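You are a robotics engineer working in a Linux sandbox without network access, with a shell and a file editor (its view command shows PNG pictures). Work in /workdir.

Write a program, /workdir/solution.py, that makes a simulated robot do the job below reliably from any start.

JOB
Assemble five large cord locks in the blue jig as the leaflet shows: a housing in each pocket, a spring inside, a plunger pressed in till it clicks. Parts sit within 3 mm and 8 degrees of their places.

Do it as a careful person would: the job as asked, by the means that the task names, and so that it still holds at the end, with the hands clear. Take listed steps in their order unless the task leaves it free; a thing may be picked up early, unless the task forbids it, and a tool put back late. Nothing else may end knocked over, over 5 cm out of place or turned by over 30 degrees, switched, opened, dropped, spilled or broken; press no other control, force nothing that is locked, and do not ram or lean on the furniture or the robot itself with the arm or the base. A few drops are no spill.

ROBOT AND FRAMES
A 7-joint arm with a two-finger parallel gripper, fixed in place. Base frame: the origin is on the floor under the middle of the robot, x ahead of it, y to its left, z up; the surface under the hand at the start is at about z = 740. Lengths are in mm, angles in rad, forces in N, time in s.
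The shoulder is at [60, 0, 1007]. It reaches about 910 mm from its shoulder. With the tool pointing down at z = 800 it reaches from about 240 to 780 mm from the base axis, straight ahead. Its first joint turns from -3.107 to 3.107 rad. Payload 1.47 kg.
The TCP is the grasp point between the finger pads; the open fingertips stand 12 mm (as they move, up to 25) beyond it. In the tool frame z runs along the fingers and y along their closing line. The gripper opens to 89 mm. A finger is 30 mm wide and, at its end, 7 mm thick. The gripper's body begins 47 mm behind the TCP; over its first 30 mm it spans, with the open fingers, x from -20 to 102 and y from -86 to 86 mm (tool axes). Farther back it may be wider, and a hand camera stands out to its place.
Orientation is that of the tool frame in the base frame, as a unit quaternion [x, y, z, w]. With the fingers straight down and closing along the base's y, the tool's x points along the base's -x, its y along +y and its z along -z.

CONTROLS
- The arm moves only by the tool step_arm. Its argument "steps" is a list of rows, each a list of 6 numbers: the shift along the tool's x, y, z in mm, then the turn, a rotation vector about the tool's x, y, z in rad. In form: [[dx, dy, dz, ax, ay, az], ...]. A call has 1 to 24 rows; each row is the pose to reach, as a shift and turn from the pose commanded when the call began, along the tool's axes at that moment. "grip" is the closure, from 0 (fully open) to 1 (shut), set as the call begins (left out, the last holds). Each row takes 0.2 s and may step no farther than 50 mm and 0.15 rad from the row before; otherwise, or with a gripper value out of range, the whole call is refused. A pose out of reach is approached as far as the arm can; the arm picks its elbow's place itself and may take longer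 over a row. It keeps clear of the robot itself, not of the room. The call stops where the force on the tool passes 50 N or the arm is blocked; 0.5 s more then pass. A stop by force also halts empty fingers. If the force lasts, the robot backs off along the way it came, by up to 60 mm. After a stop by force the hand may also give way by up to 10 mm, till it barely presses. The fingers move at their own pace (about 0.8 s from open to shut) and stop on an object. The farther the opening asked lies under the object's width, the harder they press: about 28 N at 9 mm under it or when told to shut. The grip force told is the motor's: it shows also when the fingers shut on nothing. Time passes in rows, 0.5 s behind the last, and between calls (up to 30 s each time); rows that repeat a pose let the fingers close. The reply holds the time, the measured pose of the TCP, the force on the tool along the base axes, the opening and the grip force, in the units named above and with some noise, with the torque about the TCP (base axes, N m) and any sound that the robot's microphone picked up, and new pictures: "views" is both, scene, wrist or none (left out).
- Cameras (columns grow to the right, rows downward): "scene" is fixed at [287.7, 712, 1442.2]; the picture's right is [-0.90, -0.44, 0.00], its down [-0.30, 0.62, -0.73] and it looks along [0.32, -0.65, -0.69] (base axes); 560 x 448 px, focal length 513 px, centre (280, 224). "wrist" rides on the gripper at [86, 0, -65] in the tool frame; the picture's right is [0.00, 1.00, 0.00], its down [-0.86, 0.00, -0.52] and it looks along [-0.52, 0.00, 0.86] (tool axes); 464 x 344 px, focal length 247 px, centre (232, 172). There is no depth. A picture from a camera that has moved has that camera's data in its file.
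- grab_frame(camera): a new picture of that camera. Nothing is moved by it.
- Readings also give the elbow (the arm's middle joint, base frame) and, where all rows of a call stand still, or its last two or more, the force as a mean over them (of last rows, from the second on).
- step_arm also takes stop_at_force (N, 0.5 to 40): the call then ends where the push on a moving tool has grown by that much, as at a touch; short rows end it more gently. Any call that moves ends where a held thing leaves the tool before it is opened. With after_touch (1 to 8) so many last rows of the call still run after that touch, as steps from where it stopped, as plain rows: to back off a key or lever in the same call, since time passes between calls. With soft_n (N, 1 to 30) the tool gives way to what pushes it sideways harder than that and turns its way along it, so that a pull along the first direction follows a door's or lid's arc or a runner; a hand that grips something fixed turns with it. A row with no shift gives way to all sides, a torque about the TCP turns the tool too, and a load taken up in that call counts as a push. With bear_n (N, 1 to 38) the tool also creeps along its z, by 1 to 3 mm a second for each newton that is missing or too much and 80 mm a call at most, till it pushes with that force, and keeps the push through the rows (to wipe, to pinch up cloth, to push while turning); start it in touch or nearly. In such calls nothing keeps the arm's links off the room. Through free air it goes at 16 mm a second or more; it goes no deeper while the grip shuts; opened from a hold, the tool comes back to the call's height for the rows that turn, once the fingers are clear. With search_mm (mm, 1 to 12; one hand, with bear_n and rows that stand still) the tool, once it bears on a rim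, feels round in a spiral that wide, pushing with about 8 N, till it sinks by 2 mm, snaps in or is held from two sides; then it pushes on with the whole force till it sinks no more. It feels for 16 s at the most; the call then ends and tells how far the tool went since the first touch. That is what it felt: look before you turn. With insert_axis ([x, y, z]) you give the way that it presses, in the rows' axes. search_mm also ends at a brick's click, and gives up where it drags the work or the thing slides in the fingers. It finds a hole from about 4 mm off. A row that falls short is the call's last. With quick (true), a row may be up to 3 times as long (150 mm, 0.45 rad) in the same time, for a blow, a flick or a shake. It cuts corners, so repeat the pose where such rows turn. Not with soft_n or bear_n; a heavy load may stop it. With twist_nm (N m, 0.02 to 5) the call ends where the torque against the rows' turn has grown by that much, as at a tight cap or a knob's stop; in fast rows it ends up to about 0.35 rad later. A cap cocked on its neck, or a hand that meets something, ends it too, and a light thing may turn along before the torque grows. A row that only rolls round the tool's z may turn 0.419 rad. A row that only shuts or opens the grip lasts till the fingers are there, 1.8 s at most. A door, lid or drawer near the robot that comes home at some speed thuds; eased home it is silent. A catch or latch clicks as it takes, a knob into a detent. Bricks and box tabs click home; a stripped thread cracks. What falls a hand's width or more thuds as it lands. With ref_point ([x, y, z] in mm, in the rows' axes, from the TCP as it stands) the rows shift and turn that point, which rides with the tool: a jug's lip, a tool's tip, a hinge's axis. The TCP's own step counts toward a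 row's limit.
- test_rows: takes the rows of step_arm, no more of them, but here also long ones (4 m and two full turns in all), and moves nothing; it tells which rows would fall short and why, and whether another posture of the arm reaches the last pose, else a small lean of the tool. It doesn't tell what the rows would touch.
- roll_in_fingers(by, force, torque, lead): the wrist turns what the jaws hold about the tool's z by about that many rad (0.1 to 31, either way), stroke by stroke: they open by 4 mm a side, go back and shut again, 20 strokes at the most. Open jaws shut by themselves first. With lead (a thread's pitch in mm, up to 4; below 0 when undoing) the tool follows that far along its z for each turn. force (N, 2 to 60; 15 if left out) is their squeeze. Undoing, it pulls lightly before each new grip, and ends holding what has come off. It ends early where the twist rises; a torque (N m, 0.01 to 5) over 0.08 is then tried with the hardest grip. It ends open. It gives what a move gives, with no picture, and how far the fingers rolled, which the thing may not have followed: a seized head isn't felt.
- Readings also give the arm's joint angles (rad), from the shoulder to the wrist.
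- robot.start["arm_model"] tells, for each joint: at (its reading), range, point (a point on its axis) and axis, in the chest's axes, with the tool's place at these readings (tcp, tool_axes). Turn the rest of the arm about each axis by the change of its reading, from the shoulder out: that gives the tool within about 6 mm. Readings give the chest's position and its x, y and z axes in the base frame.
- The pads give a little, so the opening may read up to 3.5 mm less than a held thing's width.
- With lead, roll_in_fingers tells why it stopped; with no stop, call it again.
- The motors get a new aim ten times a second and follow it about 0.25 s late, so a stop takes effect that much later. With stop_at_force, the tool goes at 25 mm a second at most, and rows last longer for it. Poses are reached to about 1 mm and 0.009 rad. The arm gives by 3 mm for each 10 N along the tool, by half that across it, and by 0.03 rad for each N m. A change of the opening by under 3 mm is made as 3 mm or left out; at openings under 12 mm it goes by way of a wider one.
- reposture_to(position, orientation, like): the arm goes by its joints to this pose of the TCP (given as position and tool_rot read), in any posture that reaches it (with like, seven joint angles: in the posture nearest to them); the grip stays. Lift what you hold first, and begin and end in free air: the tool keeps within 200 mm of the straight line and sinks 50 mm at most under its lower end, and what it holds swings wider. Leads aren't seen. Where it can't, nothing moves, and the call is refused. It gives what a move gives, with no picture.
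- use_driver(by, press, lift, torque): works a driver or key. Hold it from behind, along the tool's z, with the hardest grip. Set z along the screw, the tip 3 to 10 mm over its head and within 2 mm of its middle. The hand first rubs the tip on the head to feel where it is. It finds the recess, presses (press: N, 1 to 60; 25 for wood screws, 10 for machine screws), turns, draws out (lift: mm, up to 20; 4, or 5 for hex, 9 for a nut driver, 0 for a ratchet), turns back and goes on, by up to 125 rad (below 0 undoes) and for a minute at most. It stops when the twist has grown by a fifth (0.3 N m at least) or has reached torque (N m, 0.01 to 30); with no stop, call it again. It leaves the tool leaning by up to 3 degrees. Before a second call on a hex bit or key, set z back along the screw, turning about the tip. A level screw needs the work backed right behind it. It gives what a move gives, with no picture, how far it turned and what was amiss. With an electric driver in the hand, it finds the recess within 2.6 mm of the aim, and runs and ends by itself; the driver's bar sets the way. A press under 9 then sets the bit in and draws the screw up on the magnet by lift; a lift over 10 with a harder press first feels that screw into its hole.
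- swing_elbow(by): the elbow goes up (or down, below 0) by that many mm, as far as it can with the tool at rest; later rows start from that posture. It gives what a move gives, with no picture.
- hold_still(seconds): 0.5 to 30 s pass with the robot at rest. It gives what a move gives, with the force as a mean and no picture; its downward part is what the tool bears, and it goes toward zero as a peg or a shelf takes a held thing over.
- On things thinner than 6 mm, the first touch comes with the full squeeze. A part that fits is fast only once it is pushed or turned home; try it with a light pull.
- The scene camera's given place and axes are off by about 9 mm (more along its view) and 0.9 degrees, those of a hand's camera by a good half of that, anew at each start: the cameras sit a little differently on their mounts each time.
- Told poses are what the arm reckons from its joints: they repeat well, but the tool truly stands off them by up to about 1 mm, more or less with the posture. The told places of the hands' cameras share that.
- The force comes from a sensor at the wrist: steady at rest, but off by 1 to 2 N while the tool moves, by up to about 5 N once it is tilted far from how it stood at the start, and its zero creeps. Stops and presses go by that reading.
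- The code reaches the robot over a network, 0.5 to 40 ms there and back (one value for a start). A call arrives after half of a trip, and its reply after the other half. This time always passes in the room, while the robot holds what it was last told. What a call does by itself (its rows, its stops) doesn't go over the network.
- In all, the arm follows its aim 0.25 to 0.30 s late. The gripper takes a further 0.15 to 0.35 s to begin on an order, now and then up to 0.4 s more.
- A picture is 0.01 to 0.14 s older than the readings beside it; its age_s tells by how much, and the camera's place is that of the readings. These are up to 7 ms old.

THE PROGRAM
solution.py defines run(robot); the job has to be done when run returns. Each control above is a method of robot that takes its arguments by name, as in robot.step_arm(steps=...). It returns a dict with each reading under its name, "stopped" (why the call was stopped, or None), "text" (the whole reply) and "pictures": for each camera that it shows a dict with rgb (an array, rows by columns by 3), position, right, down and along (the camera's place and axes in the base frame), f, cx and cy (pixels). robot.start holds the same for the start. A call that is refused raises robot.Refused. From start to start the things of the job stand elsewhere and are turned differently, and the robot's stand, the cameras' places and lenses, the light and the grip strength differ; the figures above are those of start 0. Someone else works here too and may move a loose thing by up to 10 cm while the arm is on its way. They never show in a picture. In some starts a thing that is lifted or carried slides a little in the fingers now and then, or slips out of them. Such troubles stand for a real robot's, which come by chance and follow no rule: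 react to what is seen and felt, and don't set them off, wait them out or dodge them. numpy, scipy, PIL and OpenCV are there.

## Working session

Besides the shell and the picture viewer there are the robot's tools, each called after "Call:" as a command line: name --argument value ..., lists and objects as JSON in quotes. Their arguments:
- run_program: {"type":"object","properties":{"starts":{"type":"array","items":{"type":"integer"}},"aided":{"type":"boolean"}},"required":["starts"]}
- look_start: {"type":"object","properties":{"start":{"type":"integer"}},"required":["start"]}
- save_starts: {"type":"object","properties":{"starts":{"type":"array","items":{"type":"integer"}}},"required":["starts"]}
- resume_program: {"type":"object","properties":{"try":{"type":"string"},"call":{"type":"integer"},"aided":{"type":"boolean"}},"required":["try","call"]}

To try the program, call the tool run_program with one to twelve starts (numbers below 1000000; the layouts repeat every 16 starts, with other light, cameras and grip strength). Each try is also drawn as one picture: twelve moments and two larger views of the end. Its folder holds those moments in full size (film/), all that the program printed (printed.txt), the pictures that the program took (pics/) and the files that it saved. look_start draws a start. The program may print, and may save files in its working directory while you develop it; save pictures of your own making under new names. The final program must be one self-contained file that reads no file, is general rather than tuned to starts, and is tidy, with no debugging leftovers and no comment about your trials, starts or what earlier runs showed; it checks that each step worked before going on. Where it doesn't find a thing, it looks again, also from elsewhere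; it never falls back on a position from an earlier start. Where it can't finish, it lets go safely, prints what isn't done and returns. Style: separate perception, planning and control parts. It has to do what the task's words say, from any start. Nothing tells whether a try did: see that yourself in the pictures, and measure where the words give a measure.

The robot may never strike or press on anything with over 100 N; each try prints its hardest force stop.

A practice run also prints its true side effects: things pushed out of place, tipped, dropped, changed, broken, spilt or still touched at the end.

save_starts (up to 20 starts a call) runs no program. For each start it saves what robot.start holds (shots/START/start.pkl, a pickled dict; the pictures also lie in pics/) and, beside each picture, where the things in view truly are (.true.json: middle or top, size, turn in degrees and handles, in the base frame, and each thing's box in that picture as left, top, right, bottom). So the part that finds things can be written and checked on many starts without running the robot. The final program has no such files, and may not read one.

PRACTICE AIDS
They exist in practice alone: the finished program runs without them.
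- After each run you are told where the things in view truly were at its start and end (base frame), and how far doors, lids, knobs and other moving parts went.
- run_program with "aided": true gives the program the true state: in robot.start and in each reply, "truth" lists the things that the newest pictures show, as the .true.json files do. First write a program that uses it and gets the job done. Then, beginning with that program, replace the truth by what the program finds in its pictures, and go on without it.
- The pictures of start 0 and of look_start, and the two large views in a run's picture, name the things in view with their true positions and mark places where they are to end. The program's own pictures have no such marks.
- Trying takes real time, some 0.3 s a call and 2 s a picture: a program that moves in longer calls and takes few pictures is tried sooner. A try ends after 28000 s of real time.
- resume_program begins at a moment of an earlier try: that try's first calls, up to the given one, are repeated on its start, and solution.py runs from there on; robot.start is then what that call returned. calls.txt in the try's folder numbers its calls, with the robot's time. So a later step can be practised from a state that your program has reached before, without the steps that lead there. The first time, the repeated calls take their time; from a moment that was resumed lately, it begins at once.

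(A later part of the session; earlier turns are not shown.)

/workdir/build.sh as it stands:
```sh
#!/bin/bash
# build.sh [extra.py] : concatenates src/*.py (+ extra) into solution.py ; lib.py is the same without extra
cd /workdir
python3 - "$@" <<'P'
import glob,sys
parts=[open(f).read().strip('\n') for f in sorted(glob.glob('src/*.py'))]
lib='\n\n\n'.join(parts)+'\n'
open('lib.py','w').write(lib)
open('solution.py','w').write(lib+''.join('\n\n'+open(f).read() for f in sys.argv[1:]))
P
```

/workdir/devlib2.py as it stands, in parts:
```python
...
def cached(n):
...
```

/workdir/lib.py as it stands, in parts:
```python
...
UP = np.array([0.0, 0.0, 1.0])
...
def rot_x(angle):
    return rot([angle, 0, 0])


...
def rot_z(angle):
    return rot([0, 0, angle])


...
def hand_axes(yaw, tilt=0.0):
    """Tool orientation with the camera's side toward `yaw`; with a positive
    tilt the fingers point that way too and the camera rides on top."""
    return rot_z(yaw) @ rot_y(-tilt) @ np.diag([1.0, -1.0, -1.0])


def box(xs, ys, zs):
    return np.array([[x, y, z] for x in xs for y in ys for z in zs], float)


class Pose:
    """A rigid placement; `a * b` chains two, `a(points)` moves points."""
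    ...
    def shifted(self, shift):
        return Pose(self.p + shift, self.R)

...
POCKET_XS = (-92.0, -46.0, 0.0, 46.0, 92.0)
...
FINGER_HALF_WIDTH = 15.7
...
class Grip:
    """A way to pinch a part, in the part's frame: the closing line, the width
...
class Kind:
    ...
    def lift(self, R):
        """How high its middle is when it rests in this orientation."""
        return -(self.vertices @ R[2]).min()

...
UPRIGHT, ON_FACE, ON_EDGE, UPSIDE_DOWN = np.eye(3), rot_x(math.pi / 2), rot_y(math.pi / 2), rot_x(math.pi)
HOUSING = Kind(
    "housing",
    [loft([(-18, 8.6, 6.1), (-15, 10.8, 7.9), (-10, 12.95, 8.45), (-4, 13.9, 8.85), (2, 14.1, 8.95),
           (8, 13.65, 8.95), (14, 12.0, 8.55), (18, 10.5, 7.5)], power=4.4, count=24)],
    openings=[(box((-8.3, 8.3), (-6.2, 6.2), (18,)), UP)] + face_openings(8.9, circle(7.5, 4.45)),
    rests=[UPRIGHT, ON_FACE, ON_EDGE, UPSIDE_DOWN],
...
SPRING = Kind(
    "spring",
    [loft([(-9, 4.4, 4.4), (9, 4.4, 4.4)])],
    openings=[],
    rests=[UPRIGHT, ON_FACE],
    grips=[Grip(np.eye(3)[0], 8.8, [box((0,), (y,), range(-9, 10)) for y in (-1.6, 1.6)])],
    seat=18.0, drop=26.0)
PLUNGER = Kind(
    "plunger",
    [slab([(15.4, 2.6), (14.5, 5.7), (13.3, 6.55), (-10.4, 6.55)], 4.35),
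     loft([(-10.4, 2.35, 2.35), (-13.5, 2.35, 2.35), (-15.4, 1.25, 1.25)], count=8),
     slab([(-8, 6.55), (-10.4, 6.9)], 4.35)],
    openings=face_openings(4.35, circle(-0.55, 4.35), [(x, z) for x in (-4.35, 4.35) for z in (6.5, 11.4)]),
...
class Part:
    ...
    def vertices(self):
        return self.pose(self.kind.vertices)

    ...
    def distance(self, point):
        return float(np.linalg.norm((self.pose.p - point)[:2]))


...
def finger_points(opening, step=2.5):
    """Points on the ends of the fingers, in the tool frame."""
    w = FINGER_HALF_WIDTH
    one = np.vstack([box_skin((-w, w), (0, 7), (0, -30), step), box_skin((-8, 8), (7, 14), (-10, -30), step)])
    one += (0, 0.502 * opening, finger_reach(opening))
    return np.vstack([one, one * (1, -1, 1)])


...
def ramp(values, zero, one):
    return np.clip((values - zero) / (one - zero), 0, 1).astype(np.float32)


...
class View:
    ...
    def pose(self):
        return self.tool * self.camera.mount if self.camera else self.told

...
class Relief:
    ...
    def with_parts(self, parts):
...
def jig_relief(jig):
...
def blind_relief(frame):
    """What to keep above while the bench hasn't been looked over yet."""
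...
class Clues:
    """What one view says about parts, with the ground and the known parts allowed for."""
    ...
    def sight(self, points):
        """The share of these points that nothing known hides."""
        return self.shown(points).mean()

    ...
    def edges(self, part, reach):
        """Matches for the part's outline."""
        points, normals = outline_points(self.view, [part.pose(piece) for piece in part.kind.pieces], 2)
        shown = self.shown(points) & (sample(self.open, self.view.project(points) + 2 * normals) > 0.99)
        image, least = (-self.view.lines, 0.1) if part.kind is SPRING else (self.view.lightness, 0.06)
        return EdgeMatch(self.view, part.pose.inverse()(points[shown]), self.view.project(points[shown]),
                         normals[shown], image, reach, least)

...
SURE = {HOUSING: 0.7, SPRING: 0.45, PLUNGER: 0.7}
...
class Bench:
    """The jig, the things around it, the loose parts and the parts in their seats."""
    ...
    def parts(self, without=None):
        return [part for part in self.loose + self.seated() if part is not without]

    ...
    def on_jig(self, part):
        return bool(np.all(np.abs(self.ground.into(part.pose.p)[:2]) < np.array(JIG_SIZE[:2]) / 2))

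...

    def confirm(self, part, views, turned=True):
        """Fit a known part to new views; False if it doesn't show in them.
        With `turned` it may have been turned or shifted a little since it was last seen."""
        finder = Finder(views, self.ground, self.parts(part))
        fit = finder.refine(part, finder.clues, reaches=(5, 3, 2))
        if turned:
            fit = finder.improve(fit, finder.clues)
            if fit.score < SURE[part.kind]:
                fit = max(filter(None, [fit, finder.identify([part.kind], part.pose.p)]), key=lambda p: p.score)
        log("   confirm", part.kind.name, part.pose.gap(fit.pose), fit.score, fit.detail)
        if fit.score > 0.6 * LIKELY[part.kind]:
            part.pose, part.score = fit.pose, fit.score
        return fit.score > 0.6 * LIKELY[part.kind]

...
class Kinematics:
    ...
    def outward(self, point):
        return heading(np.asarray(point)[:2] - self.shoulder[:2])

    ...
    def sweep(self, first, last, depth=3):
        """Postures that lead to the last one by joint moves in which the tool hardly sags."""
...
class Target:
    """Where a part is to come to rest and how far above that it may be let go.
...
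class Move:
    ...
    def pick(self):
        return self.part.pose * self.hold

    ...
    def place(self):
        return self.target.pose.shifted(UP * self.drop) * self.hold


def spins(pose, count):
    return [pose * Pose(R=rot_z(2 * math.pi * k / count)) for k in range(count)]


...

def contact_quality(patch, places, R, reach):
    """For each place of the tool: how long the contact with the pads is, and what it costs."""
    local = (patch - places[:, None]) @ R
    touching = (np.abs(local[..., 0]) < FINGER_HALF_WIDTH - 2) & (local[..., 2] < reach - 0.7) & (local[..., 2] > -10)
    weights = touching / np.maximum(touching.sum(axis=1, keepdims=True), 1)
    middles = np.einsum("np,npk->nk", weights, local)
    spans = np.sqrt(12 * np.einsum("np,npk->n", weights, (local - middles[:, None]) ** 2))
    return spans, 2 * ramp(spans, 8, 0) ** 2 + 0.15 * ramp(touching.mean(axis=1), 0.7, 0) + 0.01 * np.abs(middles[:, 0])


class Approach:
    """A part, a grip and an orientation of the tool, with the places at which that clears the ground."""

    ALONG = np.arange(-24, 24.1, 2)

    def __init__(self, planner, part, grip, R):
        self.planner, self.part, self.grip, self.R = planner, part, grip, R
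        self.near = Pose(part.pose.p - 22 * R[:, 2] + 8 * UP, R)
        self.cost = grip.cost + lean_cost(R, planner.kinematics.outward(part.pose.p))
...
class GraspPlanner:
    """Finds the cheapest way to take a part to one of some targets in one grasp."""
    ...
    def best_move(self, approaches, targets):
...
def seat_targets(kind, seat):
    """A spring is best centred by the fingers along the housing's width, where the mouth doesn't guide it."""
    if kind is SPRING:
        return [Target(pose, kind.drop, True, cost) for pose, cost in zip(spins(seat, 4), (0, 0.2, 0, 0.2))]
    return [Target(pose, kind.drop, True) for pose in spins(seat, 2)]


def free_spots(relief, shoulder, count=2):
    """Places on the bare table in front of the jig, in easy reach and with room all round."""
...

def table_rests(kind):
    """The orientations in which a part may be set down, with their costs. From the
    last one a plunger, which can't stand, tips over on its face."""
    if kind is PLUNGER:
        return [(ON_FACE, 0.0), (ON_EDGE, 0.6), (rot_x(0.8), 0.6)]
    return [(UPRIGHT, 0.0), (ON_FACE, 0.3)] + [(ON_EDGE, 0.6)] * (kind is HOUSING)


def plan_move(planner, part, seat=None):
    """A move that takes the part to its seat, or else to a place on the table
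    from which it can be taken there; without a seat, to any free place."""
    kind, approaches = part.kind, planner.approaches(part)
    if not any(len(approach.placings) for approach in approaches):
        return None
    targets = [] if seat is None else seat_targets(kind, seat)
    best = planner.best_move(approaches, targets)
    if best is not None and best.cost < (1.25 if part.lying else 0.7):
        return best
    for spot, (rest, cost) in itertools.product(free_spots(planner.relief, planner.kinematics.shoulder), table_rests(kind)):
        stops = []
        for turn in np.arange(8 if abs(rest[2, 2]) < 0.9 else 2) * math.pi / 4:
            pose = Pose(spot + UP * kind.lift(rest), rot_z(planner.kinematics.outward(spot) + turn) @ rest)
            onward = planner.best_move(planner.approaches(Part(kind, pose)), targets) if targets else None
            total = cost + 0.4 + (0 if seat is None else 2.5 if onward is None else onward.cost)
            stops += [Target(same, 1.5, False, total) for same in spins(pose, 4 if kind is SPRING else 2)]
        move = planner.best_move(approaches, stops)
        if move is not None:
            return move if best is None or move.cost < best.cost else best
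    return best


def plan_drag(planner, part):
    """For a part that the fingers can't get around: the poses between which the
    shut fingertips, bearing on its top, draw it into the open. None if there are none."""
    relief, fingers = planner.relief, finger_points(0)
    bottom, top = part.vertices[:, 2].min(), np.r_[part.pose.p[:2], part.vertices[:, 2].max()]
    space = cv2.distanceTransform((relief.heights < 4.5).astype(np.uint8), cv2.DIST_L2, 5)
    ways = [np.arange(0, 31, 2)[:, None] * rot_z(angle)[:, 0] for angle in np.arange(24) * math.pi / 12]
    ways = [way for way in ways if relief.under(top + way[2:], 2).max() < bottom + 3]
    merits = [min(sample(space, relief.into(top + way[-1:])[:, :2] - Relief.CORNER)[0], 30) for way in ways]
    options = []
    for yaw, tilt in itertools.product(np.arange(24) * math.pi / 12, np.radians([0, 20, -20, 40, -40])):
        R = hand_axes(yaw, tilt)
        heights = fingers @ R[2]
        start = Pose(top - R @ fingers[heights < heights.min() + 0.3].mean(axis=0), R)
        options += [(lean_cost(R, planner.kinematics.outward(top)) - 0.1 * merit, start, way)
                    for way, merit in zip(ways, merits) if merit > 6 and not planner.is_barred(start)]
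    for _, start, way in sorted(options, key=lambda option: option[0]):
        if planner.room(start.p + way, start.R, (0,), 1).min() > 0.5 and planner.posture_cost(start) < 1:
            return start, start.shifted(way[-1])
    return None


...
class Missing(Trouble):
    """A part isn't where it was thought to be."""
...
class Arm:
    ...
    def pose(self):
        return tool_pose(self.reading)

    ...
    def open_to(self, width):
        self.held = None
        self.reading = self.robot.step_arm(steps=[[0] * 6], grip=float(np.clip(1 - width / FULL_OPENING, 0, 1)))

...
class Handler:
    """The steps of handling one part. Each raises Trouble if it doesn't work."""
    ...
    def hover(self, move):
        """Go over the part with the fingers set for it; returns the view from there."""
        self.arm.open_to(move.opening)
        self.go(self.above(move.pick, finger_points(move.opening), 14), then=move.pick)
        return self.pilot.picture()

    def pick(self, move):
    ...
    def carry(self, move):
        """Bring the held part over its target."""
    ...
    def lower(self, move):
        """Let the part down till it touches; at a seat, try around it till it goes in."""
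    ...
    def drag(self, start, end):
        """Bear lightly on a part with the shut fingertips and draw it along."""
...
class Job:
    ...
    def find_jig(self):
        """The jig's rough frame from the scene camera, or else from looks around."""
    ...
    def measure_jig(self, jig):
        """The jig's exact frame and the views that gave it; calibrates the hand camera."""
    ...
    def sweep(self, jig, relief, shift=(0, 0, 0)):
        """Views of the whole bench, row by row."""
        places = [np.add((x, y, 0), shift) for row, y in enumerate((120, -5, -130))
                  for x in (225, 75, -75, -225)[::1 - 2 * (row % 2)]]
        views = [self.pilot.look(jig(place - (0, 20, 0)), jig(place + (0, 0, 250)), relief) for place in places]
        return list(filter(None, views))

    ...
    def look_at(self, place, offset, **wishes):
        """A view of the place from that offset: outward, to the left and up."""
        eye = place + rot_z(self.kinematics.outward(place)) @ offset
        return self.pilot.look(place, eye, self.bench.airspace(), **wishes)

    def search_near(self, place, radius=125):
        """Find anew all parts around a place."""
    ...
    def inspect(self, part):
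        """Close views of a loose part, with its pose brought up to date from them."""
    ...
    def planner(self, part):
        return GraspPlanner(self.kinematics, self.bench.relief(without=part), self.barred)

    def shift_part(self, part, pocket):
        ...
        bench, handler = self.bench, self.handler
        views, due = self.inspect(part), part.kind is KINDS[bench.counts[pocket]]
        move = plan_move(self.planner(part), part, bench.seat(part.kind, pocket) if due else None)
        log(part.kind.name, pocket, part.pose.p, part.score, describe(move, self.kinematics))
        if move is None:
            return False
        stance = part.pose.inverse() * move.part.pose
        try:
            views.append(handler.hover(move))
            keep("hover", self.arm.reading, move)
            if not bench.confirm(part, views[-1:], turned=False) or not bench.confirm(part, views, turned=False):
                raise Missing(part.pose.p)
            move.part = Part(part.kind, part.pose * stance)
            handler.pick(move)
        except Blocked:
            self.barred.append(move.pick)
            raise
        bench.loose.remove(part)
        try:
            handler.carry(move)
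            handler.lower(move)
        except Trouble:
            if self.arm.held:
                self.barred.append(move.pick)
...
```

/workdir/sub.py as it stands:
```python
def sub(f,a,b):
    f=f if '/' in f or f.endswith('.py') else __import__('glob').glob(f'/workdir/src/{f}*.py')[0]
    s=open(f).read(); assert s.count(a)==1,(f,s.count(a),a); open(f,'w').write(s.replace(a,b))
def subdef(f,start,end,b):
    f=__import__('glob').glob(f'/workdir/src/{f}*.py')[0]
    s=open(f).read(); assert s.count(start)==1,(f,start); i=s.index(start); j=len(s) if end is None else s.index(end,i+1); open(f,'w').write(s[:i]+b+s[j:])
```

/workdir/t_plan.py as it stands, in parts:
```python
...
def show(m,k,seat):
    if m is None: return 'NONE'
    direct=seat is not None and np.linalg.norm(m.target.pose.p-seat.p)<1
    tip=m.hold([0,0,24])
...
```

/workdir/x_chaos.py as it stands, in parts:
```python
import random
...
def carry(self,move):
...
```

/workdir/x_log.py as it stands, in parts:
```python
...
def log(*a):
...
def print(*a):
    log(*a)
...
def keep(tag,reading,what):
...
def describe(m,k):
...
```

```bash
cd /workdir && python3 - <<'E'
from sub import *
sub('15','''    grips=[Grip(np.eye(3)[0], 8.8, [box((0,), (y,), range(-9, 10)) for y in (-1.6, 1.6)])],''',
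 '''    grips=[Grip(np.eye(3)[0], 8.8, [box((0,), (0,), np.arange(-9, 9.1, 0.5))])],''')
subdef('32','def contact_quality','class Approach','''def contact_quality(patch, places, R, reach):
    """For each place of the tool: how long the contact with the pads is, and what it costs.
    A contact counts only if it reaches some way in from the pads' edges."""
    local = (patch - places[:, None]) @ R
    from_side, from_tip = FINGER_HALF_WIDTH - np.abs(local[..., 0]), reach - local[..., 2]
    touching = (from_side > 2) & (from_tip > 0.7) & (local[..., 2] > -10)
    weights = touching / np.maximum(touching.sum(axis=1, keepdims=True), 1)
    middles = np.einsum("np,npk->nk", weights, local)
    spans = np.sqrt(12 * np.einsum("np,npk->n", weights, (local - middles[:, None]) ** 2))
    spans *= np.minimum(from_side, from_tip).max(axis=1) > 2.1
    return spans, 2 * ramp(spans, 8, 0) ** 2 + 0.15 * ramp(touching.mean(axis=1), 0.7, 0) + 0.01 * np.abs(middles[:, 0])


''')
subdef('32','def table_rests','def plan_drag','''def table_rests(kind):
    """The ways to set a part down: how it is let go, how it then comes to rest, and the cost.
    A spring that leans a little rights itself, and a plunger tips over on its face."""
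    if kind is PLUNGER:
        return [(ON_FACE, ON_FACE, 0.0), (ON_EDGE, ON_EDGE, 0.6), (rot_x(0.8), ON_FACE, 0.6)]
    if kind is SPRING:
        return [(UPRIGHT, UPRIGHT, 0.0), (rot_x(math.radians(10)), UPRIGHT, 0.2), (ON_FACE, ON_FACE, 0.3)]
    return [(UPRIGHT, UPRIGHT, 0.0), (ON_FACE, ON_FACE, 0.3), (ON_EDGE, ON_EDGE, 0.6)]


def table_targets(planner, part, seats, spots):
    """For each spot and way to set the part down, the targets there, costed with the move on to a seat."""
    kind, in_the_open = part.kind, any(part.distance(spot) < 10 for spot in spots)
    for spot, (release, rest, cost) in itertools.product(spots, table_rests(kind)):
        targets = []
        for turn in np.arange(2 if release is UPRIGHT else 8) * math.pi / 4:
            let_go, settled = (Pose(spot + UP * kind.lift(R), rot_z(planner.kinematics.outward(spot) + turn) @ R)
                               for R in (release, rest))
            onward = planner.best_move(planner.approaches(Part(kind, settled)), seats) if seats else None
            if onward is not None or not in_the_open:
                total = cost + 0.4 + (0 if not seats else 2.5 if onward is None else onward.cost)
                targets += [Target(pose, 1.5, False, total) for pose in spins(let_go, 4 if kind is SPRING else 2)]
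        yield targets


def plan_move(planner, part, seat=None):
    """A move that takes the part to its seat, or else to a place on the table
    from which it can be taken there; without a seat, to any free place."""
    approaches = planner.approaches(part)
    if not any(len(approach.placings) for approach in approaches):
        return None
    seats = [] if seat is None else seat_targets(part.kind, seat)
    best = planner.best_move(approaches, seats)
    if best is not None and best.cost < (1.25 if part.lying else 0.7):
        return best
    for targets in table_targets(planner, part, seats, free_spots(planner.relief, planner.kinematics.shoulder)):
        move = planner.best_move(approaches, targets)
        if move is not None:
            return move if best is None or move.cost < best.cost else best
    return best


''')
sub('32','np.radians([0, 20, -20, 40, -40])','np.radians([0, 20, -20, 40, -40, 50, 60])')
E
./build.sh x_log.py; cat > t_stand.py <<'E'
from devlib2 import *
from t_plan import show,desc
import sys
D,V,cam,k,jig=cached(4); rel=jig_relief(jig); rel=rel.with_parts([Part(HOUSING,jig*Pose([x,0,24])) for x in POCKET_XS])
seat=jig*Pose([0,0,18])
for xy in [(0,-80),(150,60),(-100,120),(60,-200)]:
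  for yaw in (0,0.8,1.57,2.4):
    part=Part(SPRING,jig*Pose([*xy,4.4],rot_z(yaw)@ON_FACE)); t=time.time()
    m=plan_move(GraspPlanner(k,rel),part,seat)
    print(xy,yaw,f'r{part.distance(k.shoulder):.0f}',show(m,k,seat),m and round(math.degrees(math.acos(m.target.pose.R[2,2]))),f'{time.time()-t:.1f}s',flush=True)
E
python3 t_stand.py
```

```text
(0, -80) 0 r550 STAGE upright sq8.8 gap5.0 tilt  60 yaw  -25 -> tilt -20 yaw   -0 tip[ 0. 10. -4.] drop0.0 cost2.53 10 2.9s
(0, -80) 0.8 r550 STAGE upright sq8.8 gap5.0 tilt  60 yaw   22 -> tilt -20 yaw    0 tip[ 0. 10. -4.] drop0.0 cost2.44 10 2.6s
(0, -80) 1.57 r550 STAGE upright sq8.8 gap5.0 tilt  60 yaw   67 -> tilt -20 yaw   -0 tip[-0. 10. -2.] drop0.0 cost2.63 10 3.3s
(0, -80) 2.4 r550 STAGE upright sq8.8 gap5.0 tilt  60 yaw  -69 -> tilt -20 yaw    0 tip[ -0. -10.  -4.] drop0.0 cost2.63 10 2.9s
(150, 60) 0 r645 STAGE on its face sq8.8 gap5.0 tilt   0 yaw   -7 -> tilt  -0 yaw   -0 tip[ 0. -2. -0.] drop0.0 cost3.22 90 10.8s
(150, 60) 0.8 r645 STAGE upright sq8.8 gap5.0 tilt  60 yaw   40 -> tilt -20 yaw   -0 tip[-0. 10. -4.] drop0.0 cost2.75 10 2.5s
(150, 60) 1.57 r645 STAGE upright sq8.8 gap5.0 tilt  60 yaw   84 -> tilt -20 yaw    0 tip[-0. 10. -4.] drop0.0 cost2.56 10 3.0s
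(150, 60) 2.4 r645 STAGE on its face SKEW18.0 gap5.0 tilt   0 yaw   40 -> tilt   0 yaw    0 tip[ 0. -3. -0.] drop0.0 cost3.25 90 10.7s
(-100, 120) 0 r774 STAGE on its face sq8.8 gap5.0 tilt  30 yaw  -25 -> tilt  30 yaw  -89 tip[  0.   4. -16.] drop0.0 cost4.42 90 12.1s
(-100, 120) 0.8 r774 STAGE on its face sq8.8 gap5.0 tilt  30 yaw   21 -> tilt  30 yaw  -91 tip[-0.  4. -4.] drop0.0 cost4.41 90 12.2s
(-100, 120) 1.57 r774 STAGE upright sq8.8 gap5.0 tilt  60 yaw   66 -> tilt -20 yaw    0 tip[-0. 10. -4.] drop0.0 cost4.03 10 2.0s
(-100, 120) 2.4 r774 STAGE on its face SKEW18.0 gap5.0 tilt  20 yaw   22 -> tilt  20 yaw  -45 tip[10.  2. -0.] drop0.0 cost3.68 90 11.2s
(60, -200) 0 r416 STAGE upright sq8.8 gap5.0 tilt  60 yaw  -25 -> tilt -20 yaw   -0 tip[ 0. 10. -4.] drop0.0 cost2.67 10 3.4s
(60, -200) 0.8 r416 STAGE upright sq8.8 gap5.0 tilt  60 yaw   23 -> tilt -20 yaw    0 tip[ 0. 10. -2.] drop0.0 cost2.63 10 3.4s
(60, -200) 1.57 r416 STAGE upright sq8.8 gap5.0 tilt  60 yaw -116 -> tilt -20 yaw   -0 tip[  0. -10.  -2.] drop0.0 cost2.65 10 3.5s
(60, -200) 2.4 r416 STAGE upright sq8.8 gap5.0 tilt  60 yaw  115 -> tilt -20 yaw   -0 tip[-0. 10. -4.] drop0.0 cost2.65 10 3.6s
```

```bash
cd /workdir && python3 - <<'E'
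from sub import *
sub('60','''            views.append(handler.hover(move))
            keep("hover", self.arm.reading, move)
            if not bench.confirm(part, views[-1:], turned=False) or not bench.confirm(part, views, turned=False):
                raise Missing(part.pose.p)
            move.part = Part(part.kind, part.pose * stance)
            handler.pick(move)
        except Blocked:
''','''            last = handler.hover(move)
            keep("hover", self.arm.reading, move)
            if bench.in_sight(part, last) and not all(bench.confirm(part, some, turned=False) for some in ([last], views + [last])):
                raise Missing(part.pose.p)
            move.part = Part(part.kind, part.pose * stance)
            handler.pick(move)
        except (Blocked, Missing):
''')
sub('28','''    def confirm(self''','''    def in_sight(self, part, view):
        return Clues(view, self.ground, self.parts(part)).sight(part.vertices) > 0.4

    def confirm(self''')
sub('60','''            setback = 2.5 * sum(part.distance(place) < 8 for place in self.failures) \\
                + 20 * max(0.0, SURE[part.kind] - part.score) + part.distance(self.arm.pose.p) / 1000
            if self.bench.on_jig(part):
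                yield from ((setback, self.shift_part, part), (setback + 1, self.drag_part, part))
            elif part in own:
                yield from ((setback + 2, self.shift_part, part), (setback + 6, self.drag_part, part))
            elif any(part.distance(other.pose.p) < 55 for other in own):
                yield setback + 5, self.shift_part, part
''','''            setback = 2.5 * sum(part.distance(place) < 8 for place in self.failures) + part.distance(self.arm.pose.p) / 1000
            doubt = 20 * max(0.0, SURE[part.kind] - part.score)
            if self.bench.on_jig(part):
                yield from ((setback, self.shift_part, part), (setback + doubt + 1, self.drag_part, part))
            elif part in own:
                yield from ((setback + doubt + 2, self.shift_part, part), (setback + doubt + 6, self.drag_part, part))
            elif any(part.distance(other.pose.p) < 55 for other in own):
                yield setback + doubt + 5, self.shift_part, part
''')
E
cat > x_drag.py <<'E'
def assemble(self):
    jig, views = self.measure_jig(self.find_jig())
    self.arm.open_to(30)
    self.bench = Bench(jig, views + self.sweep(jig, blind_relief(jig)))
    self.handler = Handler(self.pilot, self.bench); b=self.bench
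    def truth(p,name):
        T=[t for t in self.arm.reading.get('truth') or [] if t['name']=='large '+name]
        t=min(T,key=lambda t:np.linalg.norm(t['centre']-p)); return np.array(t['centre'])-p,t['tilt'],t['yaw']
    for kind in (PLUNGER,HOUSING,SPRING):
        part=min([p for p in b.loose if p.kind is kind],key=lambda p:p.distance(self.kinematics.shoulder))
        self.inspect(part); pl=self.planner(part); spot=free_spots(pl.relief,self.kinematics.shoulder)[0]
        T=[Target(q,1.5,False) for turn in np.arange(8)*math.pi/4 for q in spins(Pose(spot+UP*kind.lift(ON_FACE),rot_z(turn)@ON_FACE),4 if kind is SPRING else 2)]
        move=pl.best_move(pl.approaches(part),T); log(kind.name,describe(move,self.kinematics))
        if move is None: continue
        h=self.handler; h.hover(move); h.pick(move); b.loose.remove(part); h.carry(move); h.lower(move); h.let_go(move)
        self.arm.open_to(30); self.search_near(spot,70)
        for tilt,ang in ((0,0),(40,math.pi),(60,1.57),(-20,-1.57)):
            part=min([p for p in b.loose if p.kind is kind],key=lambda p:p.distance(spot))
            self.inspect(part); top=np.r_[part.pose.p[:2],part.vertices[:,2].max()]; out=self.kinematics.outward(top)
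            R=hand_axes(out,math.radians(tilt)); F=finger_points(0); hh=F@R[2]; start=Pose(top-R@F[hh<hh.min()+0.3].mean(axis=0),R)
            way=30*rot_z(out+ang)[:,0]; p0=part.pose.p.copy(); log('before',kind.name,truth(p0,kind.name))
            h.drag(start,start.shifted(way)); self.arm.open_to(30); self.search_near(p0,70)
            self.look_at(p0,(25,35,155)); log('RESULT',kind.name,tilt,way,truth(p0+way/2,kind.name)[0]+way/2,truth(p0+way/2,kind.name)[1:])
Job.assemble=assemble
E
./build.sh x_log.py x_drag.py
```

```text
(no output)
```

Call:
run_program --starts '[0]' --aided true

```text
start 0: the program ran to its end; ended at 589 s after 377 calls; force stops 0; side effects: none; picture: runs/019_start0/film.png
truly, at the start (base frame, mm): large housing middle [492.0, 71.0, 758.0], turned 52.0 degrees; large spring middle [754.0, 102.0, 749.0], turned 151.0 degrees; large housing middle [484.0, 295.0, 758.0], turned 137.0 degrees; large spring middle [638.0, 375.0, 749.0], turned 58.0 degrees; large housing middle [588.0, 309.0, 758.0], turned 100.0 degrees; large housing middle [703.0, 27.0, 758.0], turned -2.0 degrees; large spring middle [764.0, 246.0, 749.0], turned 167.0 degrees; large housing middle [470.0, -10.0, 758.0], turned 133.0 degrees; large spring middle [551.0, 52.0, 749.0], turned -86.0 degrees; large plunger middle [575.0, 383.0, 745.0], turned -145.0 degrees; large plunger middle [544.0, -53.0, 745.0], turned -98.0 degrees; large plunger middle [690.0, 128.0, 745.0], turned 165.0 degrees; large plunger middle [553.0, 212.0, 745.0], turned -154.0 degrees; large plunger middle [530.0, 148.0, 745.0], turned -91.0 degrees; press nest middle [560.0, -180.0, 753.0], turned -90.0 degrees; press nest middle [550.0, -120.0, 753.0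], turned -90.0 degrees
truly, at the end (base frame, mm): large housing middle [492.0, 71.0, 758.0], turned 52.0 degrees; large spring middle [754.0, 102.0, 749.0], turned 151.0 degrees; large housing middle [484.0, 295.0, 758.0], turned 137.0 degrees; large spring middle [638.0, 375.0, 749.0], turned 58.0 degrees; large housing middle [588.0, 309.0, 758.0], turned 100.0 degrees; large housing middle [703.0, 27.0, 758.0], turned -2.0 degrees; large housing middle [511.0, -9.0, 749.0], turned 2.0 degrees; large spring middle [440.0, 248.0, 744.0], turned -136.0 degrees; large plunger middle [575.0, 383.0, 745.0], turned -145.0 degrees; large plunger middle [462.0, 201.0, 745.0], turned -45.0 degrees; large plunger middle [690.0, 128.0, 745.0], turned 165.0 degrees; large plunger middle [553.0, 212.0, 745.0], turned -154.0 degrees; large plunger middle [530.0, 148.0, 745.0], turned -91.0 degrees; sample case middle [600.0, 555.0, 759.0], turned -90.0 degrees; spring peg bar middle [730.0, 225.0, 749.0], turned -90.0 degrees; blue sample lock middle [725.0, 459.0, 749.0], turned -83.0 degrees
Not done: pocket 1 has no housing, no spring, no plunger.
Not done: pocket 2 has no housing, no spring, no plunger.
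Not done: pocket 3 has no housing, no spring, no plunger.
Not done: pocket 4 has no housing, no spring, no plunger.
Not done: pocket 5 has no housing, no spring, no plunger.
0 of 5 cord locks are assembled.
sim 589s real 635s cpu 111s
```

```bash
cd /workdir && grep -v "   push\|confirm\|  seat\|grip \|near " runs/019_start0/log.txt | cut -c1-200
```

```text
    26 jig [639.87,180.17,740.93] 0.95 [87.21,1.43,-65.49]
    93 plunger STAGE sq13.7 gap5.0 t-0 y-2 -> t-0 y18 tip[-0.0,-2.0,2.0] drop0.0 cost0.03
   108    truth lift [0.33,0.09,-0.84] tool [0.31,-0.13,0.84] tilt 90 yaw -98.00 exp 90.00
   116 lower (0 0) at [-0.54,0.73,-0.34]
   131 before plunger ([0.56,0.19,-0.22] 90 -45.00)
   139 drag touch True [0.26,-0.01,0.72]
   143 dragged [0.15,0.04,0.62] [-1.0,-0.5,2.9]
   158 RESULT plunger 0 [26.82,13.45,0.0] [26.56,13.19,-0.22] (90 -45.00)
   160 before plunger ([-0.13,-0.62,-0.26] 90 -45.00)
   171 drag touch True [-0.39,0.7,0.05]
   176 dragged [-0.29,0.17,-0.25] [1.0,0.4,3.4]
   191 RESULT plunger 40 [-26.81,-13.47,0.0] [-27.13,-14.62,-0.26] (90 -45.00)
   192 before plunger ([0.48,-0.82,-0.23] 90 -45.00)
   203 drag touch True [-0.01,-0.48,-0.53]
   208 dragged [0.24,-0.4,-0.53] [0.4,-1.4,3.5]
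   223 RESULT plunger 60 [-13.45,26.81,0.0] [-12.52,26.18,-0.23] (90 -45.00)
   225 before plunger ([0.57,-0.63,-0.21] 90 -45.00)
   234 drag touch True [-0.49,0.21,0.37]
   239 dragged [-0.23,0.25,0.27] [-0.6,1.3,3.0]
   252 RESULT plunger -20 [15.25,-25.84,0.0] [15.57,-26.63,-0.21] (90 -45.00)
   255 housing STAGE sq28.2 gap5.0 t-40 y43 -> t50 y-90 tip[-0.0,-4.0,-6.0] drop0.0 cost1.24
   278    truth lift [-0.73,-0.54,-0.03] tool [-0.67,-0.11,0.6] tilt 1 yaw 133.00 exp 0.32
   288 lower (0 0) at [0.13,0.13,-0.67]
   306 before housing ([0.02,-0.43,-0.76] 90 1.00)
   313 drag touch True [0.52,-0.13,0.09]
   318 dragged [-0.77,0.07,0.09] [-1.0,0.3,3.3]
   332 RESULT housing 0 [29.99,-0.7,0.0] [29.02,-0.43,-0.76] (90 1.00)
   333 before housing ([-0.38,-0.38,-0.75] 90 1.00)
   342 drag touch True [-0.13,-0.04,-0.53]
   347 dragged [-0.04,0.09,-0.63] [1.3,0.3,3.5]
   361 RESULT housing 40 [-29.99,0.66,0.0] [-29.38,0.62,-0.75] (90 1.00)
   362 before housing ([0.07,-0.17,-0.82] 90 1.00)
   372 drag touch True [-0.0,-0.14,-0.81]
   376 dragged [-0.48,-0.34,-1.11] [-0.4,-1.2,4.7]
   392 RESULT housing 60 [0.68,29.99,0.0] [1.07,28.83,-0.82] (90 2.00)
   394 before housing ([0.17,-0.92,-0.81] 90 2.00)
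   401 drag touch True [0.14,0.08,-0.12]
   406 dragged [-0.0,0.05,-0.22] [0.2,1.7,3.0]
   422 RESULT housing -20 [1.35,-29.97,0.0] [0.17,-28.92,-0.81] (90 2.00)
   424 spring STAGE sq8.8 gap1.3 t-30 y9 -> t60 y102 tip[-0.0,-10.0,-0.0] drop0.3 cost3.34
   448    truth lift [0.57,-0.07,-0.42] tool [0.67,0.21,0.09] tilt 2 yaw -86.00 exp 0.02
   457 lower (0 0) at [0.03,0.11,-1.48]
   475 before spring ([-0.27,-1.07,-1.3] 90 43.00)
   482 drag touch True [-0.07,0.03,-0.4]
   486 dragged [-0.13,-0.02,-0.3] [-0.6,1.3,2.6]
   499 RESULT spring 0 [24.26,17.65,0.0] [7.73,7.93,-1.3] (90 -137.00)
   500 before spring ([0.82,-1.08,-1.3] 90 -137.00)
   510 drag touch True [0.69,0.37,-1.04]
   515 dragged [0.42,-0.01,-1.94] [-0.1,0.5,0.2]
   529 RESULT spring 40 [-24.13,-17.82,0.0] [-4.18,-3.08,-1.3] (90 -137.00)
   531 before spring ([-0.21,-0.44,-1.29] 90 -137.00)
   540 drag touch False [0.21,0.09,-1.64]
   556 RESULT spring 60 [-17.81,24.14,0.0] [-0.21,-0.44,-1.29] (90 -137.00)
   558 before spring ([-0.33,-0.4,-1.3] 90 -137.00)
   568 drag touch True [0.33,0.53,-0.76]
   572 dragged [-0.82,0.04,-0.96] [-1.7,1.8,3.5]
   587 RESULT spring -20 [17.85,-24.12,0.0] [16.67,-20.4,-1.3] (90 -136.00)
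   589 Not done: pocket 1 has no housing, no spring, no plunger.
   589 Not done: pocket 2 has no housing, no spring, no plunger.
   589 Not done: pocket 3 has no housing, no spring, no plunger.
   589 Not done: pocket 4 has no housing, no spring, no plunger.
   589 Not done: pocket 5 has no housing, no spring, no plunger.
   589 0 of 5 cord locks are assembled.
```

```bash
cd /workdir && sed -i 's/^CHAOS=.*/CHAOS=(0,1,2,99,101,104); SALT=0/' x_chaos.py && ./build.sh x_log.py x_chaos.py
```

```text
(no output)
```

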